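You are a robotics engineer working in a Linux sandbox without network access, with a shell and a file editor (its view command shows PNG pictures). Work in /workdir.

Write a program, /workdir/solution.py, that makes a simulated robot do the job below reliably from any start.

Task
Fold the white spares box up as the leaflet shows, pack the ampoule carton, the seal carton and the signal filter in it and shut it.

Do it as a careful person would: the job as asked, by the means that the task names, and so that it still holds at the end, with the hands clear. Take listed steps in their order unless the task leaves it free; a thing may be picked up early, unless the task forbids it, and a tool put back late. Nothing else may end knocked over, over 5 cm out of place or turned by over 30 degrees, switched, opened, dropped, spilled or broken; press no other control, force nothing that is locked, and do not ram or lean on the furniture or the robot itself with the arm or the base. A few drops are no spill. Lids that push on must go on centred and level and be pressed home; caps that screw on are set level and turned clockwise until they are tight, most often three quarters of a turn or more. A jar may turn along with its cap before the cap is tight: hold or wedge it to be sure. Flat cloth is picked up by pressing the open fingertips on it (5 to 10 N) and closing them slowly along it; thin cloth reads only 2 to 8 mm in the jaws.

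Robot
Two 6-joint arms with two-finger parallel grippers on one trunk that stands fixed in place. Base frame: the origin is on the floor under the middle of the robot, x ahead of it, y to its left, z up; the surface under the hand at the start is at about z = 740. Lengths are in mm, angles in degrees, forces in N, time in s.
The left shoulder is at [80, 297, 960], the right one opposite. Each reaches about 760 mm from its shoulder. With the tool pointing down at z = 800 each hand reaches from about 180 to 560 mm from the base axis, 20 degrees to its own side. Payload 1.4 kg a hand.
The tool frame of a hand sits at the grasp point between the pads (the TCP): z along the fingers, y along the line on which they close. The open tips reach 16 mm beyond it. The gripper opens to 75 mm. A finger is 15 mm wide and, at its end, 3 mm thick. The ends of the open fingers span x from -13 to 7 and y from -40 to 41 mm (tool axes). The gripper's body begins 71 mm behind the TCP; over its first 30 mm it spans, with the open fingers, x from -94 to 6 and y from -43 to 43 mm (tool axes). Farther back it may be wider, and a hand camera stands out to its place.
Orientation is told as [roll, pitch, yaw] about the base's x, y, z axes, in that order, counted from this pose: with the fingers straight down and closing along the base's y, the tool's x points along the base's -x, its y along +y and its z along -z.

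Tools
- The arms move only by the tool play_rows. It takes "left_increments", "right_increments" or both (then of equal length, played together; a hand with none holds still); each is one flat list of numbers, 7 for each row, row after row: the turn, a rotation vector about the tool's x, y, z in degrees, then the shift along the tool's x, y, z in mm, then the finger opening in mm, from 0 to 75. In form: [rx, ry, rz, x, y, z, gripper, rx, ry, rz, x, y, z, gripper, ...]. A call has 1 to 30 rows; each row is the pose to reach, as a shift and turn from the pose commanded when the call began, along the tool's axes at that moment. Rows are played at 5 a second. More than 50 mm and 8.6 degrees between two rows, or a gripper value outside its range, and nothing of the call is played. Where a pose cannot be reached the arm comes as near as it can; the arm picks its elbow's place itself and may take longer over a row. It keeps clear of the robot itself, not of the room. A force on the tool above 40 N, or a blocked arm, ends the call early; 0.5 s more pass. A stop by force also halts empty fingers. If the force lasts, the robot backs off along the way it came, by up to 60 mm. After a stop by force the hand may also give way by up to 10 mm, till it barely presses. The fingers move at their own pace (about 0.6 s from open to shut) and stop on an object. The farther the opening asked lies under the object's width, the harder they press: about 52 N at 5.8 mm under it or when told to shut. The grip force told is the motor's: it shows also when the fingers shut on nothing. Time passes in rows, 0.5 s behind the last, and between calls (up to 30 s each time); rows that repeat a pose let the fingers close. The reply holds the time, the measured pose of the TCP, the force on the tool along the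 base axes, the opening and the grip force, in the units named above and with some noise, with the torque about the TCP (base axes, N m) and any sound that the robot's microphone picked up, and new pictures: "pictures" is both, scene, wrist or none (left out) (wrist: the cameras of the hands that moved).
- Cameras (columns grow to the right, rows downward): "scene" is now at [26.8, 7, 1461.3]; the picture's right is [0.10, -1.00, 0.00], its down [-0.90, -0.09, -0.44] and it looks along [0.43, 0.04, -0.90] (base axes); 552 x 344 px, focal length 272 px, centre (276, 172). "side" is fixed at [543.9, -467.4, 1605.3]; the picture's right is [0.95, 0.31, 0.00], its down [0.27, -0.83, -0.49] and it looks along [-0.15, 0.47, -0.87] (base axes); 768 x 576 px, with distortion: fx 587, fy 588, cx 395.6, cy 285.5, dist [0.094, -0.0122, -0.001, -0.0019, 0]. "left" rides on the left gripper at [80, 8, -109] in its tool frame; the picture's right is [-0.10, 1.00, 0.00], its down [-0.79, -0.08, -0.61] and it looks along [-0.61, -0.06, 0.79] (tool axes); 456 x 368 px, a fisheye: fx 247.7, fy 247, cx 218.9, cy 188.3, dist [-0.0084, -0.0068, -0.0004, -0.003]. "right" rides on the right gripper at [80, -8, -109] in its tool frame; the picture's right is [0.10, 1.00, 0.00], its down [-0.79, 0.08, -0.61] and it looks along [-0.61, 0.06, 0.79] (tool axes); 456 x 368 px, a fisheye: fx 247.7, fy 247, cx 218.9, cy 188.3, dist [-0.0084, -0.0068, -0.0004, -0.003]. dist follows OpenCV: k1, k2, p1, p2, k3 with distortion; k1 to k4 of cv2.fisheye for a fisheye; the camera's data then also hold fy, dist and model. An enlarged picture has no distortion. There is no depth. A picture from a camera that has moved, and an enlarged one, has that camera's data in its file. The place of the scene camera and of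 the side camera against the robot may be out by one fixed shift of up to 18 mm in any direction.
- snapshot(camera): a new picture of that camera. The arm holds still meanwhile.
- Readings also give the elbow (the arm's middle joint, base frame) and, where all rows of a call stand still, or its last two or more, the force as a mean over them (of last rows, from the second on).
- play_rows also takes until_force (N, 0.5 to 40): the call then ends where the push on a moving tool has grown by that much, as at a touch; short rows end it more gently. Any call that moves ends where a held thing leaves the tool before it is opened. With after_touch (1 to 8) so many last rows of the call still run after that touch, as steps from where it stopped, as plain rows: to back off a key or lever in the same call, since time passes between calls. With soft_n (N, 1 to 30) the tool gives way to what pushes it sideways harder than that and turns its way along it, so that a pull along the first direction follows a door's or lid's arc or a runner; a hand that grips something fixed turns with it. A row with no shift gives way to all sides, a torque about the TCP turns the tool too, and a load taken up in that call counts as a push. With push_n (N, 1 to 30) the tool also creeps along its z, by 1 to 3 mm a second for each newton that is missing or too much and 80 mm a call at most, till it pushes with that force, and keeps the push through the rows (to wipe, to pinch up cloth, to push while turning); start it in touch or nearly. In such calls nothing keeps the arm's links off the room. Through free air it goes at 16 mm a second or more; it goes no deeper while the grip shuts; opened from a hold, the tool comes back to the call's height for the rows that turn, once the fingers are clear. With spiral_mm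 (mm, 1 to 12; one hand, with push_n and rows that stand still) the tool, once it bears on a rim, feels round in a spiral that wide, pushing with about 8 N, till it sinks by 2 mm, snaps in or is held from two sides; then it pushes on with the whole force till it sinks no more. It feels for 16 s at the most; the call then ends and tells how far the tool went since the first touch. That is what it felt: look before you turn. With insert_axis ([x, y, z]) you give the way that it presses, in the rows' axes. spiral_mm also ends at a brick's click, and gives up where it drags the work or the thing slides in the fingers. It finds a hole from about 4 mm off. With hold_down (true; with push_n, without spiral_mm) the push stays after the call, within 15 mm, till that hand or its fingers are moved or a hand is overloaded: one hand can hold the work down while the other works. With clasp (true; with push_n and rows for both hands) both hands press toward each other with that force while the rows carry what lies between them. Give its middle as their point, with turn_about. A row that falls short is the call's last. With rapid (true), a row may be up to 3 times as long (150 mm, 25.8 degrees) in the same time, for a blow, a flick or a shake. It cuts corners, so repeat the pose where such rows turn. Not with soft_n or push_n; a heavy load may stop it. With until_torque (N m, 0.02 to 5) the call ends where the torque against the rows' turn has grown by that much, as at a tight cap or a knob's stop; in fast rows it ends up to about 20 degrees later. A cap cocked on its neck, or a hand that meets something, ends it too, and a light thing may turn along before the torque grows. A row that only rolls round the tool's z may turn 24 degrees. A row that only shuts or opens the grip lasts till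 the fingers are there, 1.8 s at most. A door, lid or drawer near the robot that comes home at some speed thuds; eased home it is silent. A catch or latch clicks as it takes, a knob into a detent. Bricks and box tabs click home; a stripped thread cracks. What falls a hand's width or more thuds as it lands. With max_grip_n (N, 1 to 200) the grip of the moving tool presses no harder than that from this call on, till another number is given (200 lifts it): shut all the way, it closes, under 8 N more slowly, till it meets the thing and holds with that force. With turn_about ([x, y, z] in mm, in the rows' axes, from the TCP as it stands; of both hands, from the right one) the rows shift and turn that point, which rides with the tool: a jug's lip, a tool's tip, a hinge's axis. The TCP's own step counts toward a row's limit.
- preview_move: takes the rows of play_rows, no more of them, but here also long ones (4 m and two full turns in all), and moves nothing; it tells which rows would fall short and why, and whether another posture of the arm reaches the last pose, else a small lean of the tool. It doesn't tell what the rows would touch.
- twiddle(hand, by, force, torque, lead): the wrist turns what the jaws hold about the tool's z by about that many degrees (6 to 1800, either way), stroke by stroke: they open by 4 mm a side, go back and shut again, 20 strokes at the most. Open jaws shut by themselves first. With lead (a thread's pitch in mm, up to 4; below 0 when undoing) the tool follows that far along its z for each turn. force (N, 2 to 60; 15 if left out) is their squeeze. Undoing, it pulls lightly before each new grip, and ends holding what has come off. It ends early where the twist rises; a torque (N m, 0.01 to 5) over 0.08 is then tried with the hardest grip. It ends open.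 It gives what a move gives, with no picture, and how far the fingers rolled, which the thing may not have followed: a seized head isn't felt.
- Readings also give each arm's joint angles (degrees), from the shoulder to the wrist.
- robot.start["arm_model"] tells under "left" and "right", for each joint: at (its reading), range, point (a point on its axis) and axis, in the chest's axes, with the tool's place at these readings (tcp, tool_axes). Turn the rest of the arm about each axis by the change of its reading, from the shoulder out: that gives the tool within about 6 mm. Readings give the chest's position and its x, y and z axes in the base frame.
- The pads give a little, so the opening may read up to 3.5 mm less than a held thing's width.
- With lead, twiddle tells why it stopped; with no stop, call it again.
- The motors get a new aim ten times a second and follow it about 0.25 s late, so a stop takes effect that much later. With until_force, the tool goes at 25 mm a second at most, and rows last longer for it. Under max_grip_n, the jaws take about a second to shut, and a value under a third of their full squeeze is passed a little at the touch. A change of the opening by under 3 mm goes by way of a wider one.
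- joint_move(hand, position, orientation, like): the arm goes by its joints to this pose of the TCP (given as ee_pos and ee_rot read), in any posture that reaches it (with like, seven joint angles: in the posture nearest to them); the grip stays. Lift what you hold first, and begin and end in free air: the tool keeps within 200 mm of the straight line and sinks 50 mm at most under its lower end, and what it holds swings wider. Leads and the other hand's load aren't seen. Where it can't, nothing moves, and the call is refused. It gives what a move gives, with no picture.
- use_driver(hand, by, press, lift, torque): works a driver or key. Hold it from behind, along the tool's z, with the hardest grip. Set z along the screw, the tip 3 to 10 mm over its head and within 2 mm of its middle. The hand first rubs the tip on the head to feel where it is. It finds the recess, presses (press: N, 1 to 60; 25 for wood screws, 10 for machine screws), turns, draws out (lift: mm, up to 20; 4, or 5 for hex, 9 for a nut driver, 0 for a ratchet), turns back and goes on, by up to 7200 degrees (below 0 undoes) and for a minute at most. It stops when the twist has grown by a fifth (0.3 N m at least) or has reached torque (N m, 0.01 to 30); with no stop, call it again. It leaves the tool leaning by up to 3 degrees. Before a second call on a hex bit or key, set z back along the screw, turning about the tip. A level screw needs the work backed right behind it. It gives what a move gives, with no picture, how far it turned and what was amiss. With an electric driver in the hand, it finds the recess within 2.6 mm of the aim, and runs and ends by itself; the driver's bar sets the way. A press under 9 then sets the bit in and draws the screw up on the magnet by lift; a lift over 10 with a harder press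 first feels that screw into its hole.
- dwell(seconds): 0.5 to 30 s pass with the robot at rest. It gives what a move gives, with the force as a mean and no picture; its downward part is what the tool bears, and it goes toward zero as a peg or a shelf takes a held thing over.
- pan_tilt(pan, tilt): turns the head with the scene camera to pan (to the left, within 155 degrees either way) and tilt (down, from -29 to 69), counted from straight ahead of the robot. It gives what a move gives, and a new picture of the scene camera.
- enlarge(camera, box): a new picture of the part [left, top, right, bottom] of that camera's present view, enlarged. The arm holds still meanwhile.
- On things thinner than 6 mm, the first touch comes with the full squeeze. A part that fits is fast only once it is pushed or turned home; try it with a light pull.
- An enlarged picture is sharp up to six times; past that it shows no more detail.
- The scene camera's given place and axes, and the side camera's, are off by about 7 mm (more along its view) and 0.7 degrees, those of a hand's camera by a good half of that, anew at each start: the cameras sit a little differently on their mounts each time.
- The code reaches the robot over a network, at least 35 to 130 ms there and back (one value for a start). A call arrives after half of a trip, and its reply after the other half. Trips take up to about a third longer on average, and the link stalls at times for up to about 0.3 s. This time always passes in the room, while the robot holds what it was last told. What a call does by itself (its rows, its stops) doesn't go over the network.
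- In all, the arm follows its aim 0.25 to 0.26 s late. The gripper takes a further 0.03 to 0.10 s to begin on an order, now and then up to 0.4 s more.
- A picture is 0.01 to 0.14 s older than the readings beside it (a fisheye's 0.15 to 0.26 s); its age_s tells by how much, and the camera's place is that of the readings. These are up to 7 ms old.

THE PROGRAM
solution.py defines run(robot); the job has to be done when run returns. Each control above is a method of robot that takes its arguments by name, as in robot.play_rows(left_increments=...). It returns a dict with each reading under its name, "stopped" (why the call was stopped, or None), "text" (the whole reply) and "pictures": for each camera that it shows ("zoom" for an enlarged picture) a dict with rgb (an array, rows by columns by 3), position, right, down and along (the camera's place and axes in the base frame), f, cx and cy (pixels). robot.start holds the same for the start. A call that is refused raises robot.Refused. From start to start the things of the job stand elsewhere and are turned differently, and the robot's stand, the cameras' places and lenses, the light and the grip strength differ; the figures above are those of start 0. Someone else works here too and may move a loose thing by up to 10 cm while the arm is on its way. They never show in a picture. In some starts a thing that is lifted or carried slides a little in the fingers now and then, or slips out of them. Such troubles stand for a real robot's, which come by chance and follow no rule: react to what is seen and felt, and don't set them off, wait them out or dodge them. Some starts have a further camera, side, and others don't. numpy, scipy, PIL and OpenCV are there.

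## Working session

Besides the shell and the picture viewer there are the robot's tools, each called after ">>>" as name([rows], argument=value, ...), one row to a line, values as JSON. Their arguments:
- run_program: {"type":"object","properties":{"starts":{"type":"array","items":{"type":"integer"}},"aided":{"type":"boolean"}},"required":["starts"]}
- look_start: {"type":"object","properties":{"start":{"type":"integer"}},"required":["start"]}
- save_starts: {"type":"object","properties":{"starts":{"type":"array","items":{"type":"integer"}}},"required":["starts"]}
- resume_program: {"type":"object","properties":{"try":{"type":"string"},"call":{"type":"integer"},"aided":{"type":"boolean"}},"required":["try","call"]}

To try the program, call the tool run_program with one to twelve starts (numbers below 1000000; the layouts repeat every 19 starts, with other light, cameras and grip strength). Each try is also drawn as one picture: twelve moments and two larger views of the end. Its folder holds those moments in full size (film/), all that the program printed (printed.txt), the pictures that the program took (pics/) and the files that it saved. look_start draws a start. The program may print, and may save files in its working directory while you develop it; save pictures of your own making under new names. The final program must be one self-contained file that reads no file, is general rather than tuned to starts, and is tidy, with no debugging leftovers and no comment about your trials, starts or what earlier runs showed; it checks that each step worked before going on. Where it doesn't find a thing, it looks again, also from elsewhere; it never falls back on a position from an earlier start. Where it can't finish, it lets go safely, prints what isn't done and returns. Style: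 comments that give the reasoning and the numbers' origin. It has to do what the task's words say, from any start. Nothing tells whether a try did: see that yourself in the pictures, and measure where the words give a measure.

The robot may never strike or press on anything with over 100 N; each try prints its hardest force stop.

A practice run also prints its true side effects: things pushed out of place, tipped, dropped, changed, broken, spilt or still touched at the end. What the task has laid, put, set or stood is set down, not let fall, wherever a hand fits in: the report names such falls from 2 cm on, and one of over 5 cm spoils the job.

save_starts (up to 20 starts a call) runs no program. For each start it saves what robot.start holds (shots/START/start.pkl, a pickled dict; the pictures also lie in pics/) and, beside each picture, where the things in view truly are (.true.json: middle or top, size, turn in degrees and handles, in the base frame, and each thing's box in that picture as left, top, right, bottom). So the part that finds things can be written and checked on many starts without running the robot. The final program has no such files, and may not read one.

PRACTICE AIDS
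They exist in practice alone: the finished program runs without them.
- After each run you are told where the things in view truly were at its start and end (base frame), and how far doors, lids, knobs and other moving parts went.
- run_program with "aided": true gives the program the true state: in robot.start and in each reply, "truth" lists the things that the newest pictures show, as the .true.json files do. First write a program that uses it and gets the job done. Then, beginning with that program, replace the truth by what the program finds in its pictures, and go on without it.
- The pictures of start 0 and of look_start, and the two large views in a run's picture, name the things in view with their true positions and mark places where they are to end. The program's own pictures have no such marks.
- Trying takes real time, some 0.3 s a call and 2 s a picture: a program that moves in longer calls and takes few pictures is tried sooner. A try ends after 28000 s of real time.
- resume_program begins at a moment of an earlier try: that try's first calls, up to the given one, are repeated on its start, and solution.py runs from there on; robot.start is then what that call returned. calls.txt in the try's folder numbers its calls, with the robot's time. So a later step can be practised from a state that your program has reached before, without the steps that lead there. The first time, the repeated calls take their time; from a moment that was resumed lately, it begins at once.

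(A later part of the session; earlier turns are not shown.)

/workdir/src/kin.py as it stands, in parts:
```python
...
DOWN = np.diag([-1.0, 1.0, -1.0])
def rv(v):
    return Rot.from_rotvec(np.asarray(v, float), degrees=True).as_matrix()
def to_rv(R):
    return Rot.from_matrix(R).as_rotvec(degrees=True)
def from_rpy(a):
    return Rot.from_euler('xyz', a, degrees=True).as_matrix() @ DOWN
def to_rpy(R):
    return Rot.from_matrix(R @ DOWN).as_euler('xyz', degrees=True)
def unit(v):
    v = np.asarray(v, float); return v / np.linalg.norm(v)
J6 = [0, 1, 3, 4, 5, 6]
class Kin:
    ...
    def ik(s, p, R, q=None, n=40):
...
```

View /workdir/pics/a.png

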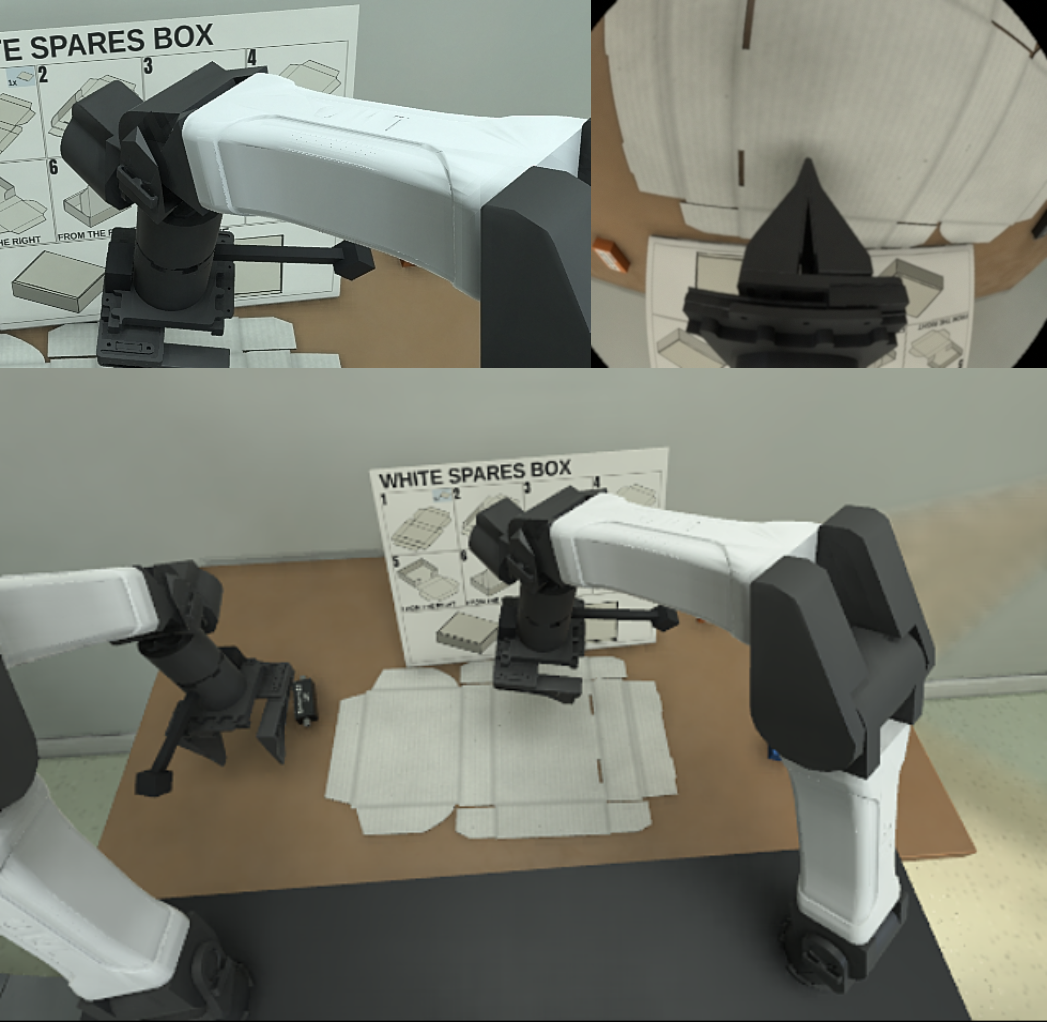

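```bash
cd /workdir
cat > src/mot.py <<'EOF'
class Arm:
    def __init__(s, name, st):
        s.name = name
        s.kin = Kin(st['arm_model'][name], np.array(st['chest position'])) if 'arm_model' in st else None
        s.p = np.array(st[name + '_ee_pos']); s.R = from_rpy(st[name + '_ee_rot']); s.g = 75.0
    def read(s, r):
        n = s.name
        s.mp = np.array(r[n + '_ee_pos']); s.mR = from_rpy(r[n + '_ee_rot'])
        s.F = np.array(r[n + '_contact_force']); s.q = np.array(r[n + '_joint angles'])[J6]
        s.gap = r[n + '_finger_gap']
def lerp(a, b, t):
    return (a[0] + t * (b[0] - a[0]), rv(t * to_rv(b[1] @ a[1].T)) @ a[1], b[2])
class Body:
    def __init__(s, robot):
        s.robot = robot; s.r = robot.start
        s.L = Arm('left', s.r); s.R = Arm('right', s.r); s.take(s.r)
    def take(s, r):
        s.r = r
        if 'clock' in r: s.L.read(r); s.R.read(r)
        return r
    def play(s, paths, **kw):
        n = max(len(p) for p in paths.values())
        for k in range(0, n, 30):
            args = {}; part = {}
            for a, path in paths.items():
                part[a] = (list(path) + [path[-1]] * (n - len(path)))[k:k + 30]
                args[a.name + '_increments'] = [float(x) for p, R, g in part[a] for x in (*to_rv(a.R.T @ R), *(a.R.T @ (p - a.p)), g)]
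            r = s.take(s.robot.play_rows(**args, **kw))
            for a, path in part.items():
                if r['stopped']:
                    import re
                    m = re.search(r'stopped in row (\d+)', r['text']); i = int(m.group(1)) if m else len(path)
                    pts = [(a.p, a.R, a.g)] + path
                    cand = [lerp(pts[j], pts[j + 1], t) for j in range(max(0, i - 4), i) for t in np.linspace(0, 1, 21)]
                    a.p, a.R, a.g = min(cand, key=lambda c: np.linalg.norm(c[0] - a.mp))
                else:
                    a.p, a.R, a.g = path[-1]
            if r['stopped']: break
        return r
    def line(s, a, way, v=100, w=35, start=None):
        cur = start or (a.p, a.R, a.g); out = []
        for p, R, g in way:
            nxt = (cur[0] if p is None else np.array(p, float), cur[1] if R is None else R, cur[2] if g is None else g)
            n = int(np.ceil(max(np.linalg.norm(nxt[0] - cur[0]) / (v / 5), np.linalg.norm(to_rv(nxt[1] @ cur[1].T)) / (w / 5), 1e-3)))
            out += [lerp(cur, nxt, (i + 1) / n) for i in range(n)]; cur = nxt
        return out
    def go(s, a, *way, v=100, w=35, **kw):
        return s.play({a: s.line(a, way, v, w)}, **kw)
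    def jump(s, a, p, R, **kw):
        r = s.take(s.robot.joint_move(hand=a.name, position=[float(x) for x in p], orientation=[float(x) for x in to_rpy(R)], **kw))
        a.p, a.R = np.array(p, float), R
        return r
def tool(z, x):
    z = unit(z); x = unit(np.asarray(x, float) - z * np.dot(x, z))
    return np.column_stack([x, np.cross(z, x), z])
EOF
cat > src/dev.py <<'EOF'
np.set_printoptions(precision=1, suppress=True, linewidth=200)
def log(*a):
    with open('log.txt', 'a') as f: print(*a, file=f)
def show(tag, B, a):
    r = B.r
    log(tag, a.name[0], 't', r.get('clock'), 'STOP' if r['stopped'] else '', 'p', a.mp, 'err', a.mp - a.p, 'rerr', to_rv(a.mR @ a.R.T), 'F', a.F, 'gap', a.gap)
def truth(r):
    return {t['name'].replace('white spares box ', ''): t for t in r.get('truth', [])}
SHORT = {'left side':'Ls','right side':'Rs','left front ear':'Lfe','right front ear':'Rfe','left back ear':'Lbe','right back ear':'Rbe','front wall':'fw','wall top':'wt','inner wall':'iw','back wall':'bw','lid':'lid','left lid wing':'Lw','right lid wing':'Rw','lid flap':'fl'}
def angles(r):
    T = truth(r); b = T.get('white spares box')
    return ' '.join('%s=%d' % (v, T[k]['now']) for k, v in SHORT.items() if k in T) + (' | box %s %s tilt %s' % (b['centre'], b['yaw'], b['tilt']) if b else '')
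EOF
cat > exp.py <<'EOF'
def run(robot):
    B=Body(robot); L,R=B.L,B.R
    B.jump(L,[330,400,900],DOWN)
    Rt=tool([0,1,0],[-1,0,0.4])
    B.jump(R,[300,-200,1000],DOWN)
    B.go(R,([300,-30,1000],Rt,75)); show('a',B,R); log(R.q)
    robot.enlarge(camera='scene',box=[210,90,390,200])
    B.go(R,(None,None,0),(None,None,0),(None,None,0),(None,None,0)); show('a',B,R)
    robot.enlarge(camera='scene',box=[210,90,390,200])
    B.go(R,(None,tool([0,1,0],[-0.45,0,0.9]),0)); show('a',B,R); log(R.q)
    robot.enlarge(camera='scene',box=[210,90,390,200])
    B.go(R,(None,tool([0,1,0],[-0.9,0,-0.45]),75)); show('a',B,R); log(R.q)
    robot.enlarge(camera='scene',box=[210,90,390,200])
EOF
cat > mk <<'EOF'
#!/bin/bash
cd /workdir; cat src/kin.py src/mot.py src/dev.py ${@:-exp.py} > solution.py
EOF
chmod +x mk; ./mk
cat > t.py <<'EOF'
import pickle
exec(open('src/kin.py').read()+open('src/mot.py').read())
st=pickle.load(open('shots/16/start.pkl','rb'))
K=Kin(st['arm_model']['right'],np.array(st['chest position']))
for x in ([-1,0,.4],[-.45,0,.9],[-.9,0,-.45]): print(K.ik(np.array([300,-30,1000]),tool([0,1,0],x)))
EOF
python3 t.py
```

```text
(array([ 20.24986111,  20.00943796, 146.62200216, -76.62638541,
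        20.2514951 , 111.79527234]), np.float64(0.0009096778714493885))
(array([ 21.26745609,  26.33118372, 150.26240724, -86.44337947,
        21.251826  , 118.        ]), np.float64(126.14097831126243))
(array([ 20.35240642,  10.87066111, 145.22666359, -66.09324251,
        20.35447756,  63.42979326]), np.float64(0.00019410388277805576))
```

```bash
cd /workdir; cat > exp.py <<'EOF'
def run(robot):
    B=Body(robot); L,R=B.L,B.R
    B.jump(L,[330,400,900],DOWN)
    B.jump(R,[330,-200,1000],DOWN)
    def z():
        c=B.robot.start['pictures']['scene']; d=R.mp-R.mR[:,2]*60-R.mR[:,0]*15-c['position']
        u=c['cx']+c['f']*d@c['right']/(d@c['along']); v=c['cy']+c['f']*d@c['down']/(d@c['along'])
        robot.enlarge(camera='scene',box=[int(u-80),int(v-55),int(u+80),int(v+55)]); log(R.mp.tolist(),R.mR.tolist())
    c=np.array(robot.start['pictures']['scene']['position']); P=np.array([380,10,1050]); d=unit(P-c)
    zz=unit(np.cross(d,np.cross([0.3,1,0],d)))
    x=np.cross(d,zz); x=x*np.sign(-x[0])
    B.go(R,(P,tool(zz,x),75)); show('a',B,R); log(R.q); z()
    B.go(R,(None,None,0),(None,None,0),(None,None,0),(None,None,0)); show('a',B,R); z()
    B.go(R,(None,tool(zz,-d),0)); show('a',B,R); log(R.q); z()
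    B.go(R,(None,tool(zz,d),75)); show('a',B,R); log(R.q); z()
EOF
./mk
```

```text
(no output)
```

>>> run_program(starts=[16])

```text
start 16: the program ran to its end; ended at 16 s after 10 calls; force stops 0; side effects: none; picture: runs/006_start16/film.png
truly, at the start (base frame, mm): white spares box middle [379.0, -60.0, 741.0], turned -2.0 degrees; ampoule carton middle [331.0, -437.0, 750.0], turned -107.0 degrees; white spares box inside top [379.0, -58.0, 743.0], turned -2.0 degrees; seal carton middle [614.0, -366.0, 750.0], turned -179.0 degrees; signal filter middle [469.0, 313.0, 750.0], turned 12.0 degrees; white spares box inner wall middle [374.0, -219.0, 741.0], turned to -0.0 degrees (shut 90.0, open 0.0); white spares box wall top middle [374.0, -193.0, 741.0], turned to -0.0 degrees (shut 90.0, open 0.0); white spares box lid flap middle [389.0, 243.0, 741.0], turned to 0.0 degrees (shut 90.0, open 0.0); white spares box left front ear middle [250.0, -163.0, 741.0], turned to -0.0 degrees (shut 90.0, open 0.0); white spares box front wall middle [375.0, -165.0, 741.0], turned to -0.0 degrees (shut 90.0, open 0.0); white spares box left side middle [253.0, -55.0, 741.0], turned to 0.0 degrees (shut 90.0, open 0.0); white spares box right front ear middle [501.0, -171.0, 741.0], turned to -0.0 degrees (shut 90.0, open 0.0); white spares box lid middle [386.0, 147.0, 741.0], turned to 0.0 degrees (shut 90.0, open 0.0); white spares box left lid wing middle [271.0, 154.0, 741.0], turned to 0.0 degrees (shut 90.0, open 0.0); white spares box right side middle [505.0, -64.0, 741.0], turned to 0.0 degrees (shut 90.0, open 0.0); white spares box right lid wing middle [502.0, 146.0, 741.0], turned to 0.0 degrees (shut 90.0, open 0.0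)
truly, at the end (base frame, mm): white spares box middle [379.0, -60.0, 741.0], turned -2.0 degrees; ampoule carton middle [331.0, -437.0, 750.0], turned -107.0 degrees; white spares box inside top [379.0, -58.0, 743.0], turned -2.0 degrees; seal carton middle [614.0, -366.0, 750.0], turned -179.0 degrees; signal filter middle [469.0, 313.0, 750.0], turned 12.0 degrees; white spares box lid flap middle [389.0, 243.0, 741.0], turned to 0.0 degrees (shut 90.0, open 0.0); white spares box left lid wing middle [271.0, 154.0, 741.0], turned to 0.0 degrees (shut 90.0, open 0.0); white spares box lid middle [386.0, 147.0, 741.0], turned to 0.0 degrees (shut 90.0, open 0.0); white spares box back wall middle [383.0, 46.0, 741.0], turned to -0.0 degrees (shut 90.0, open 0.0); white spares box right lid wing middle [502.0, 146.0, 741.0], turned to 0.0 degrees (shut 90.0, open 0.0); white spares box left back ear middle [257.0, 50.0, 741.0], turned to 0.0 degrees (shut 90.0, open 0.0); white spares box left side middle [253.0, -55.0, 741.0], turned to 0.0 degrees (shut 90.0, open 0.0); white spares box right back ear middle [508.0, 41.0, 741.0], turned to 0.0 degrees (shut 90.0, open 0.0); leaflet middle [630.0, -47.0, 873.0], turned -87.0 degrees; white spares box right side middle [505.0, -64.0, 741.0], turned to 0.0 degrees (shut 90.0, open 0.0); white spares box front wall middle [375.0, -165.0, 741.0], turned to -0.0 degrees (shut 90.0, open 0.0)
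truly, parts that move: white spares box inner wall turns from 90 (shut) to 0 (open) degrees: -0 at the start, -0 to -0 on the way, -0 at the end; white spares box wall top turns from 90 (shut) to 0 (open) degrees: -0 at the start, -0 to -0 on the way, -0 at the end; white spares box lid flap turns from 90 (shut) to 0 (open) degrees: 0 at the start, 0 to 0 on the way, 0 at the end; white spares box left front ear turns from 90 (shut) to 0 (open) degrees: -0 at the start, -0 to -0 on the way, -0 at the end; white spares box front wall turns from 90 (shut) to 0 (open) degrees: -0 at the start, -0 to -0 on the way, -0 at the end; white spares box left side turns from 90 (shut) to 0 (open) degrees: 0 at the start, 0 to 0 on the way, 0 at the end; white spares box right front ear turns from 90 (shut) to 0 (open) degrees: -0 at the start, -0 to -0 on the way, -0 at the end; white spares box lid turns from 90 (shut) to 0 (open) degrees: 0 at the start, 0 to 0 on the way, 0 at the end
```

```bash
cd /workdir; cat > mont.py <<'EOF'
import sys,glob,cv2,numpy as np
# usage: mont.py pattern cols [scale] [from] [to]  (of the newest run)
d=sorted(glob.glob('runs/*'),key=lambda s:(int(s.split('/')[1].split('_')[0]),s))[-1]
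pat=sys.argv[1]
fs=sorted(glob.glob(pat if pat.startswith('runs') else d+'/'+pat)); cols=int(sys.argv[2]); sc=float(sys.argv[3]) if len(sys.argv)>3 else 1
if len(sys.argv)>4: fs=eval('fs['+sys.argv[4]+']') if ':' in sys.argv[4] else [fs[int(i)] for i in sys.argv[4].split(',')]
ims=[]
for f in fs:
    im=cv2.imread(f); h=int(344*sc); im=cv2.resize(im,(int(im.shape[1]*h/im.shape[0]),h),interpolation=cv2.INTER_AREA if sc<1 else cv2.INTER_CUBIC)
    cv2.putText(im,f.split('/')[-1][:-4],(3,14),0,0.5,(0,0,255),1); ims.append(im)
w=max(i.shape[1] for i in ims); ims=[np.pad(i,((0,0),(0,w-i.shape[1]),(0,0))) for i in ims]
while len(ims)%cols: ims.append(ims[0]*0)
cv2.imwrite('pics/a.png',np.vstack([np.hstack(ims[i:i+cols]) for i in range(0,len(ims),cols)]))
EOF
cat > lg <<'EOF'
#!/bin/bash
cd /workdir; d=$(ls -d runs/* | sort -t/ -k2 -n | tail -1); cat $(find $d -name log.txt)
EOF
chmod +x lg; ./lg | grep -v '\[\[' ; python3 mont.py 'pics/*zoom.png' 2 1.2
```

```text
a r t 5.5  p [ 380.8    9.  1049.9] err [ 0.8 -1.  -0.1] rerr [ 0.1  0.4 -0.2] F [-1.7 -0.4  2.1] gap 75.1
[ 22.7  19.9 130.  -77.7  33.4  66.8]
a r t 7.4  p [ 380.4    9.3 1050. ] err [ 0.4 -0.7  0. ] rerr [ 0.  -0.  -0.1] F [-1.4  0.1 -0.3] gap 0.1
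a r t 9.9  p [ 380.3   12.  1047.7] err [ 0.3  2.  -2.3] rerr [ -7.5 -34.5  -5.8] F [ 0.9 -0.9 -3.9] gap 0.1
[ 23.3  26.9 129.4 -80.5  33.7 117.7]
a r t 15.7  p [ 379.3   11.8 1051.2] err [-0.7  1.8  1.2] rerr [ -7.4 -34.7  -5.5] F [ 0.3 -0.2 -1.8] gap 74.8
[ 31.7   9.3 145.3 -76.4  41.6 -65.5]
```

View /workdir/pics/a.png

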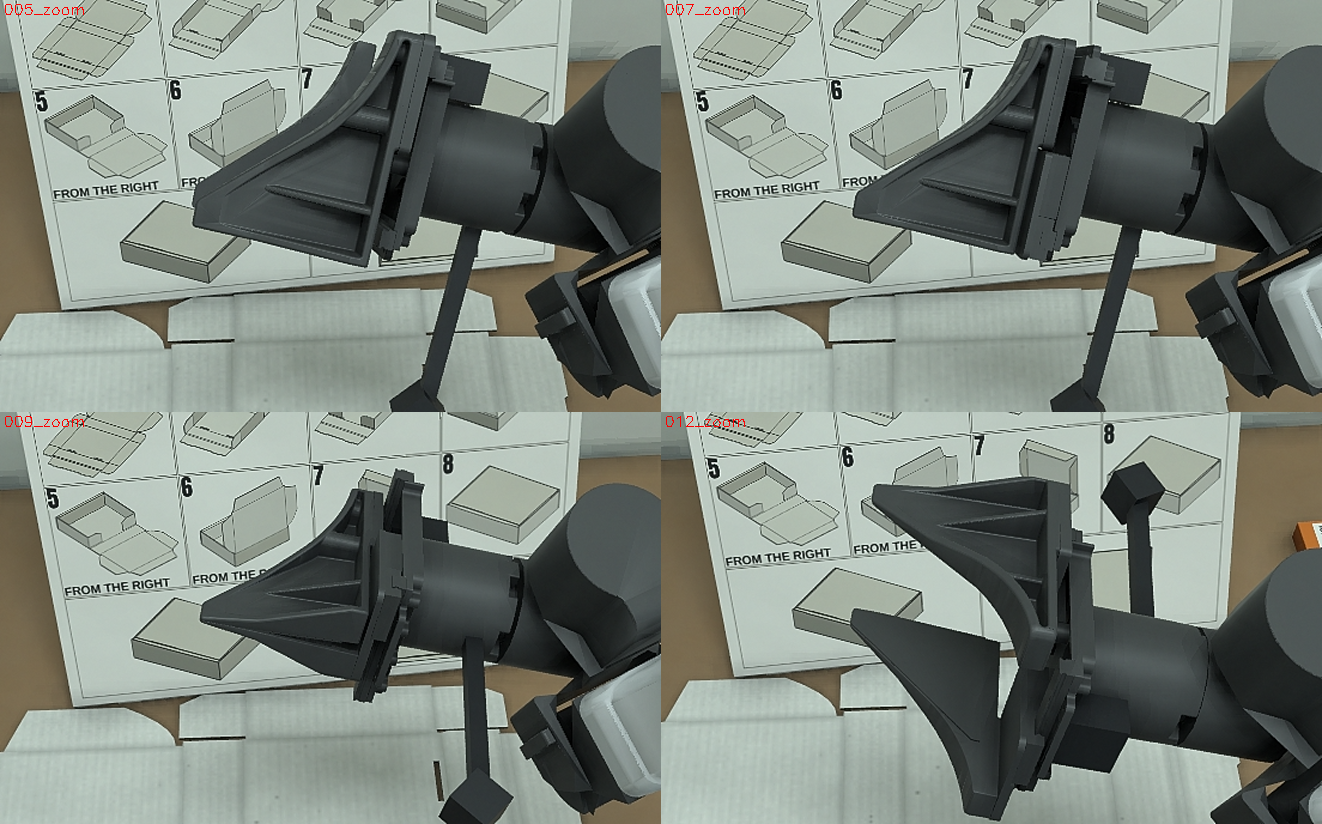

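```bash
cd /workdir; cat > t.py <<'EOF'
import cv2,json,numpy as np,glob,ast
d='runs/006_start16/'
L=[l for l in open(glob.glob(d+'**/log.txt',recursive=True)[0]) if '[[' in l]
l=L[1]; i=l.index('] [[')+1; p=np.array(ast.literal_eval(l[:i])); R=np.array(ast.literal_eval(l[i:].strip()))
im=cv2.imread(d+'pics/007_zoom.png'); C=json.load(open(d+'pics/007_zoom.json'))
S=4
z,x=np.meshgrid(np.arange(-220*S,30*S)/S,np.arange(-110*S,100*S)/S)
P=p+x[...,None]*R[:,0]+z[...,None]*R[:,2]-C['position']
w=P@C['along']
o=cv2.remap(im,(C['cx']+C['f']*(P@C['right'])/w-.5).astype('f4'),(C['cy']+C['f']*(P@C['down'])/w-.5).astype('f4'),cv2.INTER_CUBIC)
for k in range(-220,30,20): cv2.line(o,((k+220)*S,0),((k+220)*S,2000),(0,0,255),1); cv2.putText(o,str(k),((k+220)*S+2,12),0,.45,(0,0,255))
for k in range(-100,100,20): cv2.line(o,(0,(k+110)*S),(2000,(k+110)*S),(0,0,255),1); cv2.putText(o,str(k),(2,(k+110)*S-2),0,.45,(0,255,255))
cv2.imwrite('pics/a.png',o)
EOF
python3 t.py
```

```text
(no output)
```

View /workdir/pics/a.png

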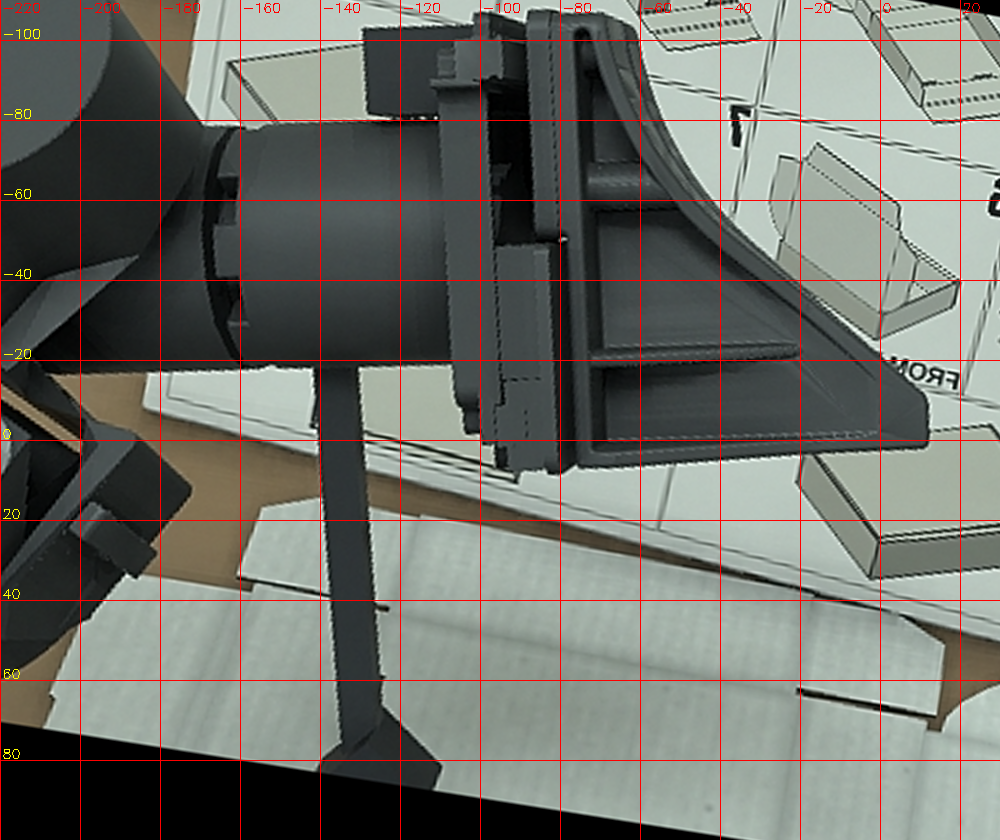

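```bash
cd /workdir
cat >> src/dev.py <<'EOF'
class Fr:
    def __init__(s, x, y, yaw):
        s.o = np.array([x, y, 740.0]); s.R = rv([0, 0, yaw]); s.yaw = yaw
    def __call__(s, u, v, h): return s.o + s.R @ np.array([u, v, h], float)
    def inv(s, p): return s.R.T @ (p - s.o)
    def ori(s, yaw=0, tilt=(0, 0, 0)): return s.R @ rv(tilt) @ rv([0, 0, yaw]) @ DOWN
def boxfr(r):
    b = truth(r)['white spares box']; return Fr(b['centre'][0], b['centre'][1], b['yaw'])
def tcp(tip, R, off=(0, 0, 16)): return np.array(tip, float) - R @ np.array(off, float)
def st(tag, B, a, F, off=(0, 0, 16)):
    log(tag, 'STOP' if B.r['stopped'] else '', 'tip', F.inv(a.mp + a.mR @ np.array(off, float)), 'lag', F.R.T @ (a.p - a.mp), 'F', F.R.T @ a.F, angles(B.r))
def pic(B, P, w=110, cam='scene'):
    c = B.robot.start['pictures'][cam] if cam in B.robot.start.get('pictures', {}) else None
    if c is None: c = B.robot.snapshot(camera=cam)['pictures'][cam]
    d = np.array(P) - c['position']; w = w * c['f'] / (d @ c['along']) * 2
    u = c['cx'] + c['f'] * d @ c['right'] / (d @ c['along']); v = c['cy'] + c['f'] * d @ c['down'] / (d @ c['along'])
    return B.robot.enlarge(camera=cam, box=[int(u - w), int(v - w * .62), int(u + w), int(v + w * .62)])
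EOF
cat > exp.py <<'EOF'
def run(robot):
    B=Body(robot); L,R=B.L,B.R
    F=boxfr(B.r)
    RL=F.ori(-90); RR=F.ori(90)
    B.jump(R,tcp(F(-125,0,80),RR),RR)
    B.jump(L,tcp(F(20,60,80),RL),RL)
    B.go(L,(tcp(F(20,60,15),RL),RL,0)); B.go(L,(tcp(F(20,60,-18),RL),RL,0)); st('hold',B,L,F)
    # the near finger's pad meets the side's edge; the tool leans so that the far finger is in the air
    RR=F.ori(90,(0,-12,0)); sg=np.sign((RR[:,1])@F.R[:,0]); off=(0,-sg*15,16)
    B.go(R,(tcp(F(-165,0,20),RR,off),RR,30)); st('above',B,R,F,off)
    B.go(R,(tcp(F(-165,0,-6),RR,off),RR,30),v=30); st('down',B,R,F,off)
    for u in (-155,-148,-141):
        B.go(R,(tcp(F(u,0,-4),RR,off),RR,30),v=20); st('in',B,R,F,off)
    for u,h in ((-141,2),(-140,8),(-138,14),(-134,20),(-125,25)):
        B.go(R,(tcp(F(u,0,h),RR,off),RR,30),v=20); st('up',B,R,F,off)
    B.take(pic(B,F(-100,0,20),70)); log(angles(B.r))
    B.take(pic(B,F(-100,0,20),70,'side')); log(angles(B.r))
EOF
./mk
```

```text
(no output)
```

>>> run_program(starts=[16], aided=true)

```text
start 16: the program ran to its end; ended at 16 s after 16 calls; force stops 0; side effects: none; picture: runs/007_start16/film.png
truly, at the start (base frame, mm): white spares box middle [379.0, -60.0, 741.0], turned -2.0 degrees; ampoule carton middle [331.0, -437.0, 750.0], turned -107.0 degrees; white spares box inside top [379.0, -58.0, 743.0], turned -2.0 degrees; seal carton middle [614.0, -366.0, 750.0], turned -179.0 degrees; signal filter middle [469.0, 313.0, 750.0], turned 12.0 degrees; white spares box inner wall middle [374.0, -219.0, 741.0], turned to -0.0 degrees (shut 90.0, open 0.0); white spares box wall top middle [374.0, -193.0, 741.0], turned to -0.0 degrees (shut 90.0, open 0.0); white spares box lid flap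 middle [389.0, 243.0, 741.0], turned to 0.0 degrees (shut 90.0, open 0.0); white spares box left front ear middle [250.0, -163.0, 741.0], turned to -0.0 degrees (shut 90.0, open 0.0); white spares box front wall middle [375.0, -165.0, 741.0], turned to -0.0 degrees (shut 90.0, open 0.0); white spares box left side middle [253.0, -55.0, 741.0], turned to 0.0 degrees (shut 90.0, open 0.0); white spares box right front ear middle [501.0, -171.0, 741.0], turned to -0.0 degrees (shut 90.0, open 0.0); white spares box lid middle [386.0, 147.0, 741.0], turned to 0.0 degrees (shut 90.0, open 0.0); white spares box left lid wing middle [271.0, 154.0, 741.0], turned to 0.0 degrees (shut 90.0, open 0.0); white spares box right side middle [505.0, -64.0, 741.0], turned to 0.0 degrees (shut 90.0, open 0.0); white spares box right lid wing middle [502.0, 146.0, 741.0], turned to 0.0 degrees (shut 90.0, open 0.0)
truly, at the end (base frame, mm): white spares box middle [379.0, -60.0, 741.0], turned -2.0 degrees; ampoule carton middle [331.0, -437.0, 750.0], turned -107.0 degrees; white spares box inside top [379.0, -58.0, 743.0], turned -2.0 degrees; seal carton middle [614.0, -366.0, 750.0], turned -179.0 degrees; signal filter middle [469.0, 313.0, 750.0], turned 12.0 degrees; white spares box left side middle [253.0, -55.0, 741.0], turned to 0.0 degrees (shut 90.0, open 0.0); white spares box back wall middle [383.0, 46.0, 741.0], turned to -0.0 degrees (shut 90.0, open 0.0); white spares box left back ear middle [257.0, 50.0, 741.0], turned to 0.0 degrees (shut 90.0, open 0.0); white spares box right back ear middle [508.0, 41.0, 741.0], turned to 0.0 degrees (shut 90.0, open 0.0); white spares box right side middle [505.0, -64.0, 741.0], turned to 0.0 degrees (shut 90.0, open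 0.0); white spares box left front ear middle [250.0, -163.0, 741.0], turned to -0.0 degrees (shut 90.0, open 0.0); white spares box lid middle [386.0, 147.0, 741.0], turned to 0.0 degrees (shut 90.0, open 0.0); white spares box right lid wing middle [502.0, 146.0, 741.0], turned to 0.0 degrees (shut 90.0, open 0.0); white spares box front wall middle [375.0, -165.0, 741.0], turned to -0.0 degrees (shut 90.0, open 0.0); white spares box left lid wing middle [271.0, 154.0, 741.0], turned to 0.0 degrees (shut 90.0, open 0.0); white spares box wall top middle [374.0, -193.0, 741.0], turned to -0.0 degrees (shut 90.0, open 0.0)
truly, parts that move: white spares box inner wall turns from 90 (shut) to 0 (open) degrees: -0 at the start, -0 to -0 on the way, -0 at the end; white spares box wall top turns from 90 (shut) to 0 (open) degrees: -0 at the start, -0 to -0 on the way, -0 at the end; white spares box lid flap turns from 90 (shut) to 0 (open) degrees: 0 at the start, 0 to 0 on the way, 0 at the end; white spares box left front ear turns from 90 (shut) to 0 (open) degrees: -0 at the start, -0 to -0 on the way, -0 at the end; white spares box front wall turns from 90 (shut) to 0 (open) degrees: -0 at the start, -0 to -0 on the way, -0 at the end; white spares box left side turns from 90 (shut) to 0 (open) degrees: 0 at the start, 0 to 0 on the way, 0 at the end; white spares box right front ear turns from 90 (shut) to 0 (open) degrees: -0 at the start, -0 to -0 on the way, -0 at the end; white spares box lid turns from 90 (shut) to 0 (open) degrees: 0 at the start, 0 to 0 on the way, 0 at the end
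```

```bash
cd /workdir; ./lg ; python3 mont.py 'pics/*zoom.png' 2 1.0
```

```text
hold  tip [20.7 58.1 36.1] lag [ -0.6   1.7 -54.1] F [-1.1  0.1  0.9] Ls=0 Rs=0 Lfe=0 Rfe=0 Lbe=0 Rbe=0 fw=0 wt=0 bw=0 lid=0 Rw=0 | box [379.0, -60.0, 741.0] -2.0 tilt 0
above  tip [-156.     1.7   41.5] lag [-10.4  -1.6 -20.6] F [0.3 0.  0.7] Ls=0 Rs=0 Lfe=0 Lbe=0 Rbe=0 fw=0 wt=0 bw=0 lid=0 Lw=0 Rw=0 | box [379.0, -60.0, 741.0] -2.0 tilt 0
down  tip [-158.     1.7   15. ] lag [ -8.3  -1.6 -20.1] F [-0.1 -3.3  1.6] Ls=0 Rs=0 Lfe=0 Lbe=0 Rbe=0 fw=0 wt=0 bw=0 lid=0 Lw=0 Rw=0 | box [379.0, -60.0, 741.0] -2.0 tilt 0
in  tip [-150.3    0.2   15.1] lag [ -6.   -0.1 -18.2] F [-1.   0.1 -0.6] Ls=0 Rs=0 Lfe=0 Lbe=0 Rbe=0 fw=0 wt=0 bw=0 lid=0 Lw=0 Rw=0 | box [379.0, -60.0, 741.0] -2.0 tilt 0
in  tip [-143.3    0.1   15.1] lag [ -6.   -0.  -18.3] F [-2.7 -2.  -0.8] Ls=0 Rs=0 Lfe=0 Lbe=0 Rbe=0 fw=0 wt=0 bw=0 lid=0 Lw=0 Rw=0 | box [379.0, -60.0, 741.0] -2.0 tilt 0
in  tip [-135.6   -0.8   14.3] lag [ -6.6   0.8 -17.5] F [-0.9 -0.1  0.4] Ls=0 Rs=0 Lfe=0 Lbe=0 Rbe=0 fw=0 wt=0 bw=0 lid=0 Lw=0 Rw=0 | box [379.0, -60.0, 741.0] -2.0 tilt 0
up  tip [-136.3   -2.7   16.5] lag [ -6.1   2.5 -13.6] F [-0.5 -0.6 -2.6] Ls=0 Rs=0 Lfe=0 Lbe=0 Rbe=0 fw=0 wt=0 bw=0 lid=0 Lw=0 Rw=0 | box [379.0, -60.0, 741.0] -2.0 tilt 0
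up  tip [-134.5   -1.1   22.8] lag [ -6.8   1.  -13.9] F [ 0.4  0.3 -0.1] Ls=0 Rs=0 Lfe=0 Lbe=0 Rbe=0 fw=0 wt=0 bw=0 lid=0 Lw=0 Rw=0 | box [379.0, -60.0, 741.0] -2.0 tilt 0
up  tip [-133.2   -1.1   28.5] lag [ -6.1   1.  -13.6] F [-1.4 -0.1  0. ] Ls=0 Rs=0 Lfe=0 Lbe=0 Rbe=0 fw=0 wt=0 bw=0 lid=0 Lw=0 Rw=0 | box [379.0, -60.0, 741.0] -2.0 tilt 0
up  tip [-127.9   -2.    34.2] lag [ -7.5   1.9 -13.3] F [-0.5 -0.6 -1.5] Ls=0 Rs=0 Lfe=0 Lbe=0 Rbe=0 fw=0 wt=0 bw=0 lid=0 Lw=0 Rw=0 | box [379.0, -60.0, 741.0] -2.0 tilt 0
up  tip [-117.7   -0.7   39.7] lag [ -8.5   0.6 -13.9] F [-0.1  0.1 -1.4] Ls=0 Rs=0 Lfe=0 Lbe=0 Rbe=0 fw=0 wt=0 bw=0 lid=0 Lw=0 Rw=0 | box [379.0, -60.0, 741.0] -2.0 tilt 0
Ls=0 Rs=0 Lfe=0 Lbe=0 Rbe=0 fw=0 wt=0 bw=0 lid=0 Lw=0 Rw=0 | box [379.0, -60.0, 741.0] -2.0 tilt 0
Ls=0 Rs=0 Lfe=0 Lbe=0 Rbe=0 fw=0 wt=0 bw=0 lid=0 Lw=0 Rw=0 | box [379.0, -60.0, 741.0] -2.0 tilt 0
```

View /workdir/pics/a.png

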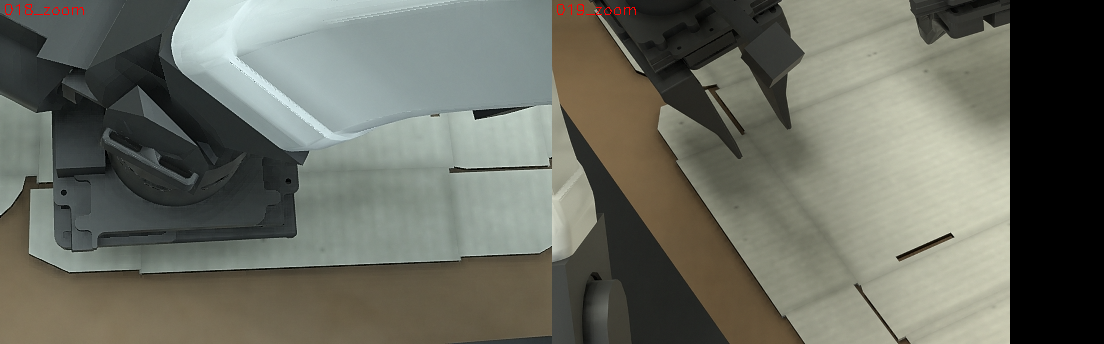

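```bash
cd /workdir; cat runs/007*/calls.txt | head -5; python3 - <<'EOF'
s=open('src/mot.py').read()
s=s.replace("        s.r = r\n        if 'clock'","        s.r = r; remarks(r)\n        if 'clock'")
open('src/mot.py','w').write(s)
EOF
cat >> src/dev.py <<'EOF'
def remarks(r):
    for l in r['text'].split('\n'):
        if l and not l.startswith(('clock', 'left_', 'right_', 'chest', 'head', 'left joints', 'right joints')) and 'of its own' not in l: log('    >', l[:230])
EOF
python3 - <<'EOF'
s=open('exp.py').read()
s=s.replace("    B.jump(L,tcp(F(20,60,80),RL),RL)\n","    show('j',B,R)\n    B.jump(L,tcp(F(20,60,80),RL),RL); show('j',B,L)\n")
s=s[:s.index("    for u in (-155")]
open('exp.py','w').write(s)
EOF
./mk
```

```text
1 1.3 s joint_move
2 2.8 s joint_move
3 4.2 s play_rows
4 5.0 s play_rows
5 6.2 s play_rows
```

>>> run_program(starts=[16], aided=true)

```text
start 16: the program ran to its end; ended at 8 s after 6 calls; force stops 0; side effects: none; picture: runs/008_start16/film.png
truly, at the start (base frame, mm): white spares box middle [379.0, -60.0, 741.0], turned -2.0 degrees; ampoule carton middle [331.0, -437.0, 750.0], turned -107.0 degrees; white spares box inside top [379.0, -58.0, 743.0], turned -2.0 degrees; seal carton middle [614.0, -366.0, 750.0], turned -179.0 degrees; signal filter middle [469.0, 313.0, 750.0], turned 12.0 degrees; white spares box inner wall middle [374.0, -219.0, 741.0], turned to -0.0 degrees (shut 90.0, open 0.0); white spares box wall top middle [374.0, -193.0, 741.0], turned to -0.0 degrees (shut 90.0, open 0.0); white spares box lid flap middle [389.0, 243.0, 741.0], turned to 0.0 degrees (shut 90.0, open 0.0); white spares box left front ear middle [250.0, -163.0, 741.0], turned to -0.0 degrees (shut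 90.0, open 0.0); white spares box front wall middle [375.0, -165.0, 741.0], turned to -0.0 degrees (shut 90.0, open 0.0); white spares box left side middle [253.0, -55.0, 741.0], turned to 0.0 degrees (shut 90.0, open 0.0); white spares box right front ear middle [501.0, -171.0, 741.0], turned to -0.0 degrees (shut 90.0, open 0.0); white spares box lid middle [386.0, 147.0, 741.0], turned to 0.0 degrees (shut 90.0, open 0.0); white spares box left lid wing middle [271.0, 154.0, 741.0], turned to 0.0 degrees (shut 90.0, open 0.0); white spares box right side middle [505.0, -64.0, 741.0], turned to 0.0 degrees (shut 90.0, open 0.0); white spares box right lid wing middle [502.0, 146.0, 741.0], turned to 0.0 degrees (shut 90.0, open 0.0)
truly, at the end (base frame, mm): white spares box middle [379.0, -60.0, 741.0], turned -2.0 degrees; ampoule carton middle [331.0, -437.0, 750.0], turned -107.0 degrees; white spares box inside top [379.0, -58.0, 743.0], turned -2.0 degrees; seal carton middle [614.0, -366.0, 750.0], turned -179.0 degrees; signal filter middle [469.0, 313.0, 750.0], turned 12.0 degrees; white spares box left side middle [253.0, -55.0, 741.0], turned to 0.0 degrees (shut 90.0, open 0.0); white spares box back wall middle [383.0, 46.0, 741.0], turned to -0.0 degrees (shut 90.0, open 0.0); white spares box left back ear middle [257.0, 50.0, 741.0], turned to 0.0 degrees (shut 90.0, open 0.0); white spares box right back ear middle [508.0, 41.0, 741.0], turned to 0.0 degrees (shut 90.0, open 0.0); white spares box right side middle [505.0, -64.0, 741.0], turned to 0.0 degrees (shut 90.0, open 0.0); white spares box left front ear middle [250.0, -163.0, 741.0], turned to -0.0 degrees (shut 90.0, open 0.0); white spares box lid middle [386.0, 147.0, 741.0], turned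 to 0.0 degrees (shut 90.0, open 0.0); white spares box front wall middle [375.0, -165.0, 741.0], turned to -0.0 degrees (shut 90.0, open 0.0); white spares box right lid wing middle [502.0, 146.0, 741.0], turned to 0.0 degrees (shut 90.0, open 0.0); white spares box left lid wing middle [271.0, 154.0, 741.0], turned to 0.0 degrees (shut 90.0, open 0.0); white spares box right front ear middle [501.0, -171.0, 741.0], turned to -0.0 degrees (shut 90.0, open 0.0)
truly, parts that move: white spares box inner wall turns from 90 (shut) to 0 (open) degrees: -0 at the start, -0 to -0 on the way, -0 at the end; white spares box wall top turns from 90 (shut) to 0 (open) degrees: -0 at the start, -0 to -0 on the way, -0 at the end; white spares box lid flap turns from 90 (shut) to 0 (open) degrees: 0 at the start, 0 to 0 on the way, 0 at the end; white spares box left front ear turns from 90 (shut) to 0 (open) degrees: -0 at the start, -0 to -0 on the way, -0 at the end; white spares box front wall turns from 90 (shut) to 0 (open) degrees: -0 at the start, -0 to -0 on the way, -0 at the end; white spares box left side turns from 90 (shut) to 0 (open) degrees: 0 at the start, 0 to 0 on the way, 0 at the end; white spares box right front ear turns from 90 (shut) to 0 (open) degrees: -0 at the start, -0 to -0 on the way, -0 at the end; white spares box lid turns from 90 (shut) to 0 (open) degrees: 0 at the start, 0 to 0 on the way, 0 at the end
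```

```bash
cd /workdir; ./lg | cut -c1-250
```

```text
j r t 1.3  p [255.5 -50.8 839.6] err [1.4 4.8 3.6] rerr [ 1.2 -0.4 -0. ] F [1.2 0.1 1.5] gap 75.1
j l t 2.9  p [399.9  -5.8 838.8] err [-1.2 -5.1  2.8] rerr [-0.7 -0.6 -0.1] F [-0.8  0.1  0.9] gap 75.0
    > left hand out of reach, approached as far as the arm can: row 4 (row 4: the arm would meet the other arm; short by 14.0 mm and 0.0 degrees)
    > left hand out of reach, approached as far as the arm can: row 1 (row 1: the arm would meet the other arm; short by 16.0 mm and 0.0 degrees)
hold  tip [22.4 56.7 37.9] lag [ -2.2   3.1 -55.9] F [-0.7 -0.4  1.1] Ls=0 Rs=0 Lfe=0 Rfe=0 Lbe=0 Rbe=0 fw=0 wt=0 bw=0 lid=0 Rw=0 | box [379.0, -60.0, 741.0] -2.0 tilt 0
    > right hand out of reach, approached as far as the arm can: row 3 (row 3: the arm would meet the robot's body; short by 5.0 mm and 1.0 degrees)
above  tip [-155.6    1.5   41.7] lag [-10.6  -1.4 -20.9] F [0.4 1.3 0.8] Ls=0 Rs=0 Lfe=0 Rfe=0 Lbe=0 Rbe=0 fw=0 bw=0 lid=0 Lw=0 Rw=0 | box [379.0, -60.0, 741.0] -2.0 tilt 0
down  tip [-158.4    1.5   15.6] lag [ -7.9  -1.4 -20.7] F [0.5 0.2 0.9] Ls=0 Rs=0 Lfe=0 Rfe=0 Lbe=0 Rbe=0 fw=0 bw=0 lid=0 Lw=0 Rw=0 | box [379.0, -60.0, 741.0] -2.0 tilt 0
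```

```bash
cd /workdir
cat > t.py <<'EOF'
import pickle, cv2, numpy as np
ims=[]
S=0.36
for s in range(19):
    st=pickle.load(open(f'shots/{s}/start.pkl','rb'))
    C=st['pictures']['scene']
    y,x=np.meshgrid(550-np.arange(int(1100*S))/S,780-np.arange(int(700*S))/S)
    P=np.stack([x,y,x*0+740],-1)-C['position']; w=P@C['along']
    o=cv2.remap(C['rgb'][...,::-1].copy(),(C['cx']+C['f']*(P@C['right'])/w-.5).astype('f4'),(C['cy']+C['f']*(P@C['down'])/w-.5).astype('f4'),cv2.INTER_LINEAR)
    for k in (200,300,400,500,600): cv2.line(o,(0,int((780-k)*S)),(1000,int((780-k)*S)),(0,0,255) if k!=400 else (255,0,0),1)
    cv2.line(o,(int(550*S),0),(int(550*S),999),(0,0,255),1)
    cv2.putText(o,str(s),(5,20),0,0.7,(0,255,255),2)
    ims.append(o)
ims.append(ims[0]*0)
cv2.imwrite('pics/a.png',np.vstack([np.hstack(ims[i*4:i*4+4]) for i in range(5)]))
EOF
python3 t.py
```

```text
(no output)
```

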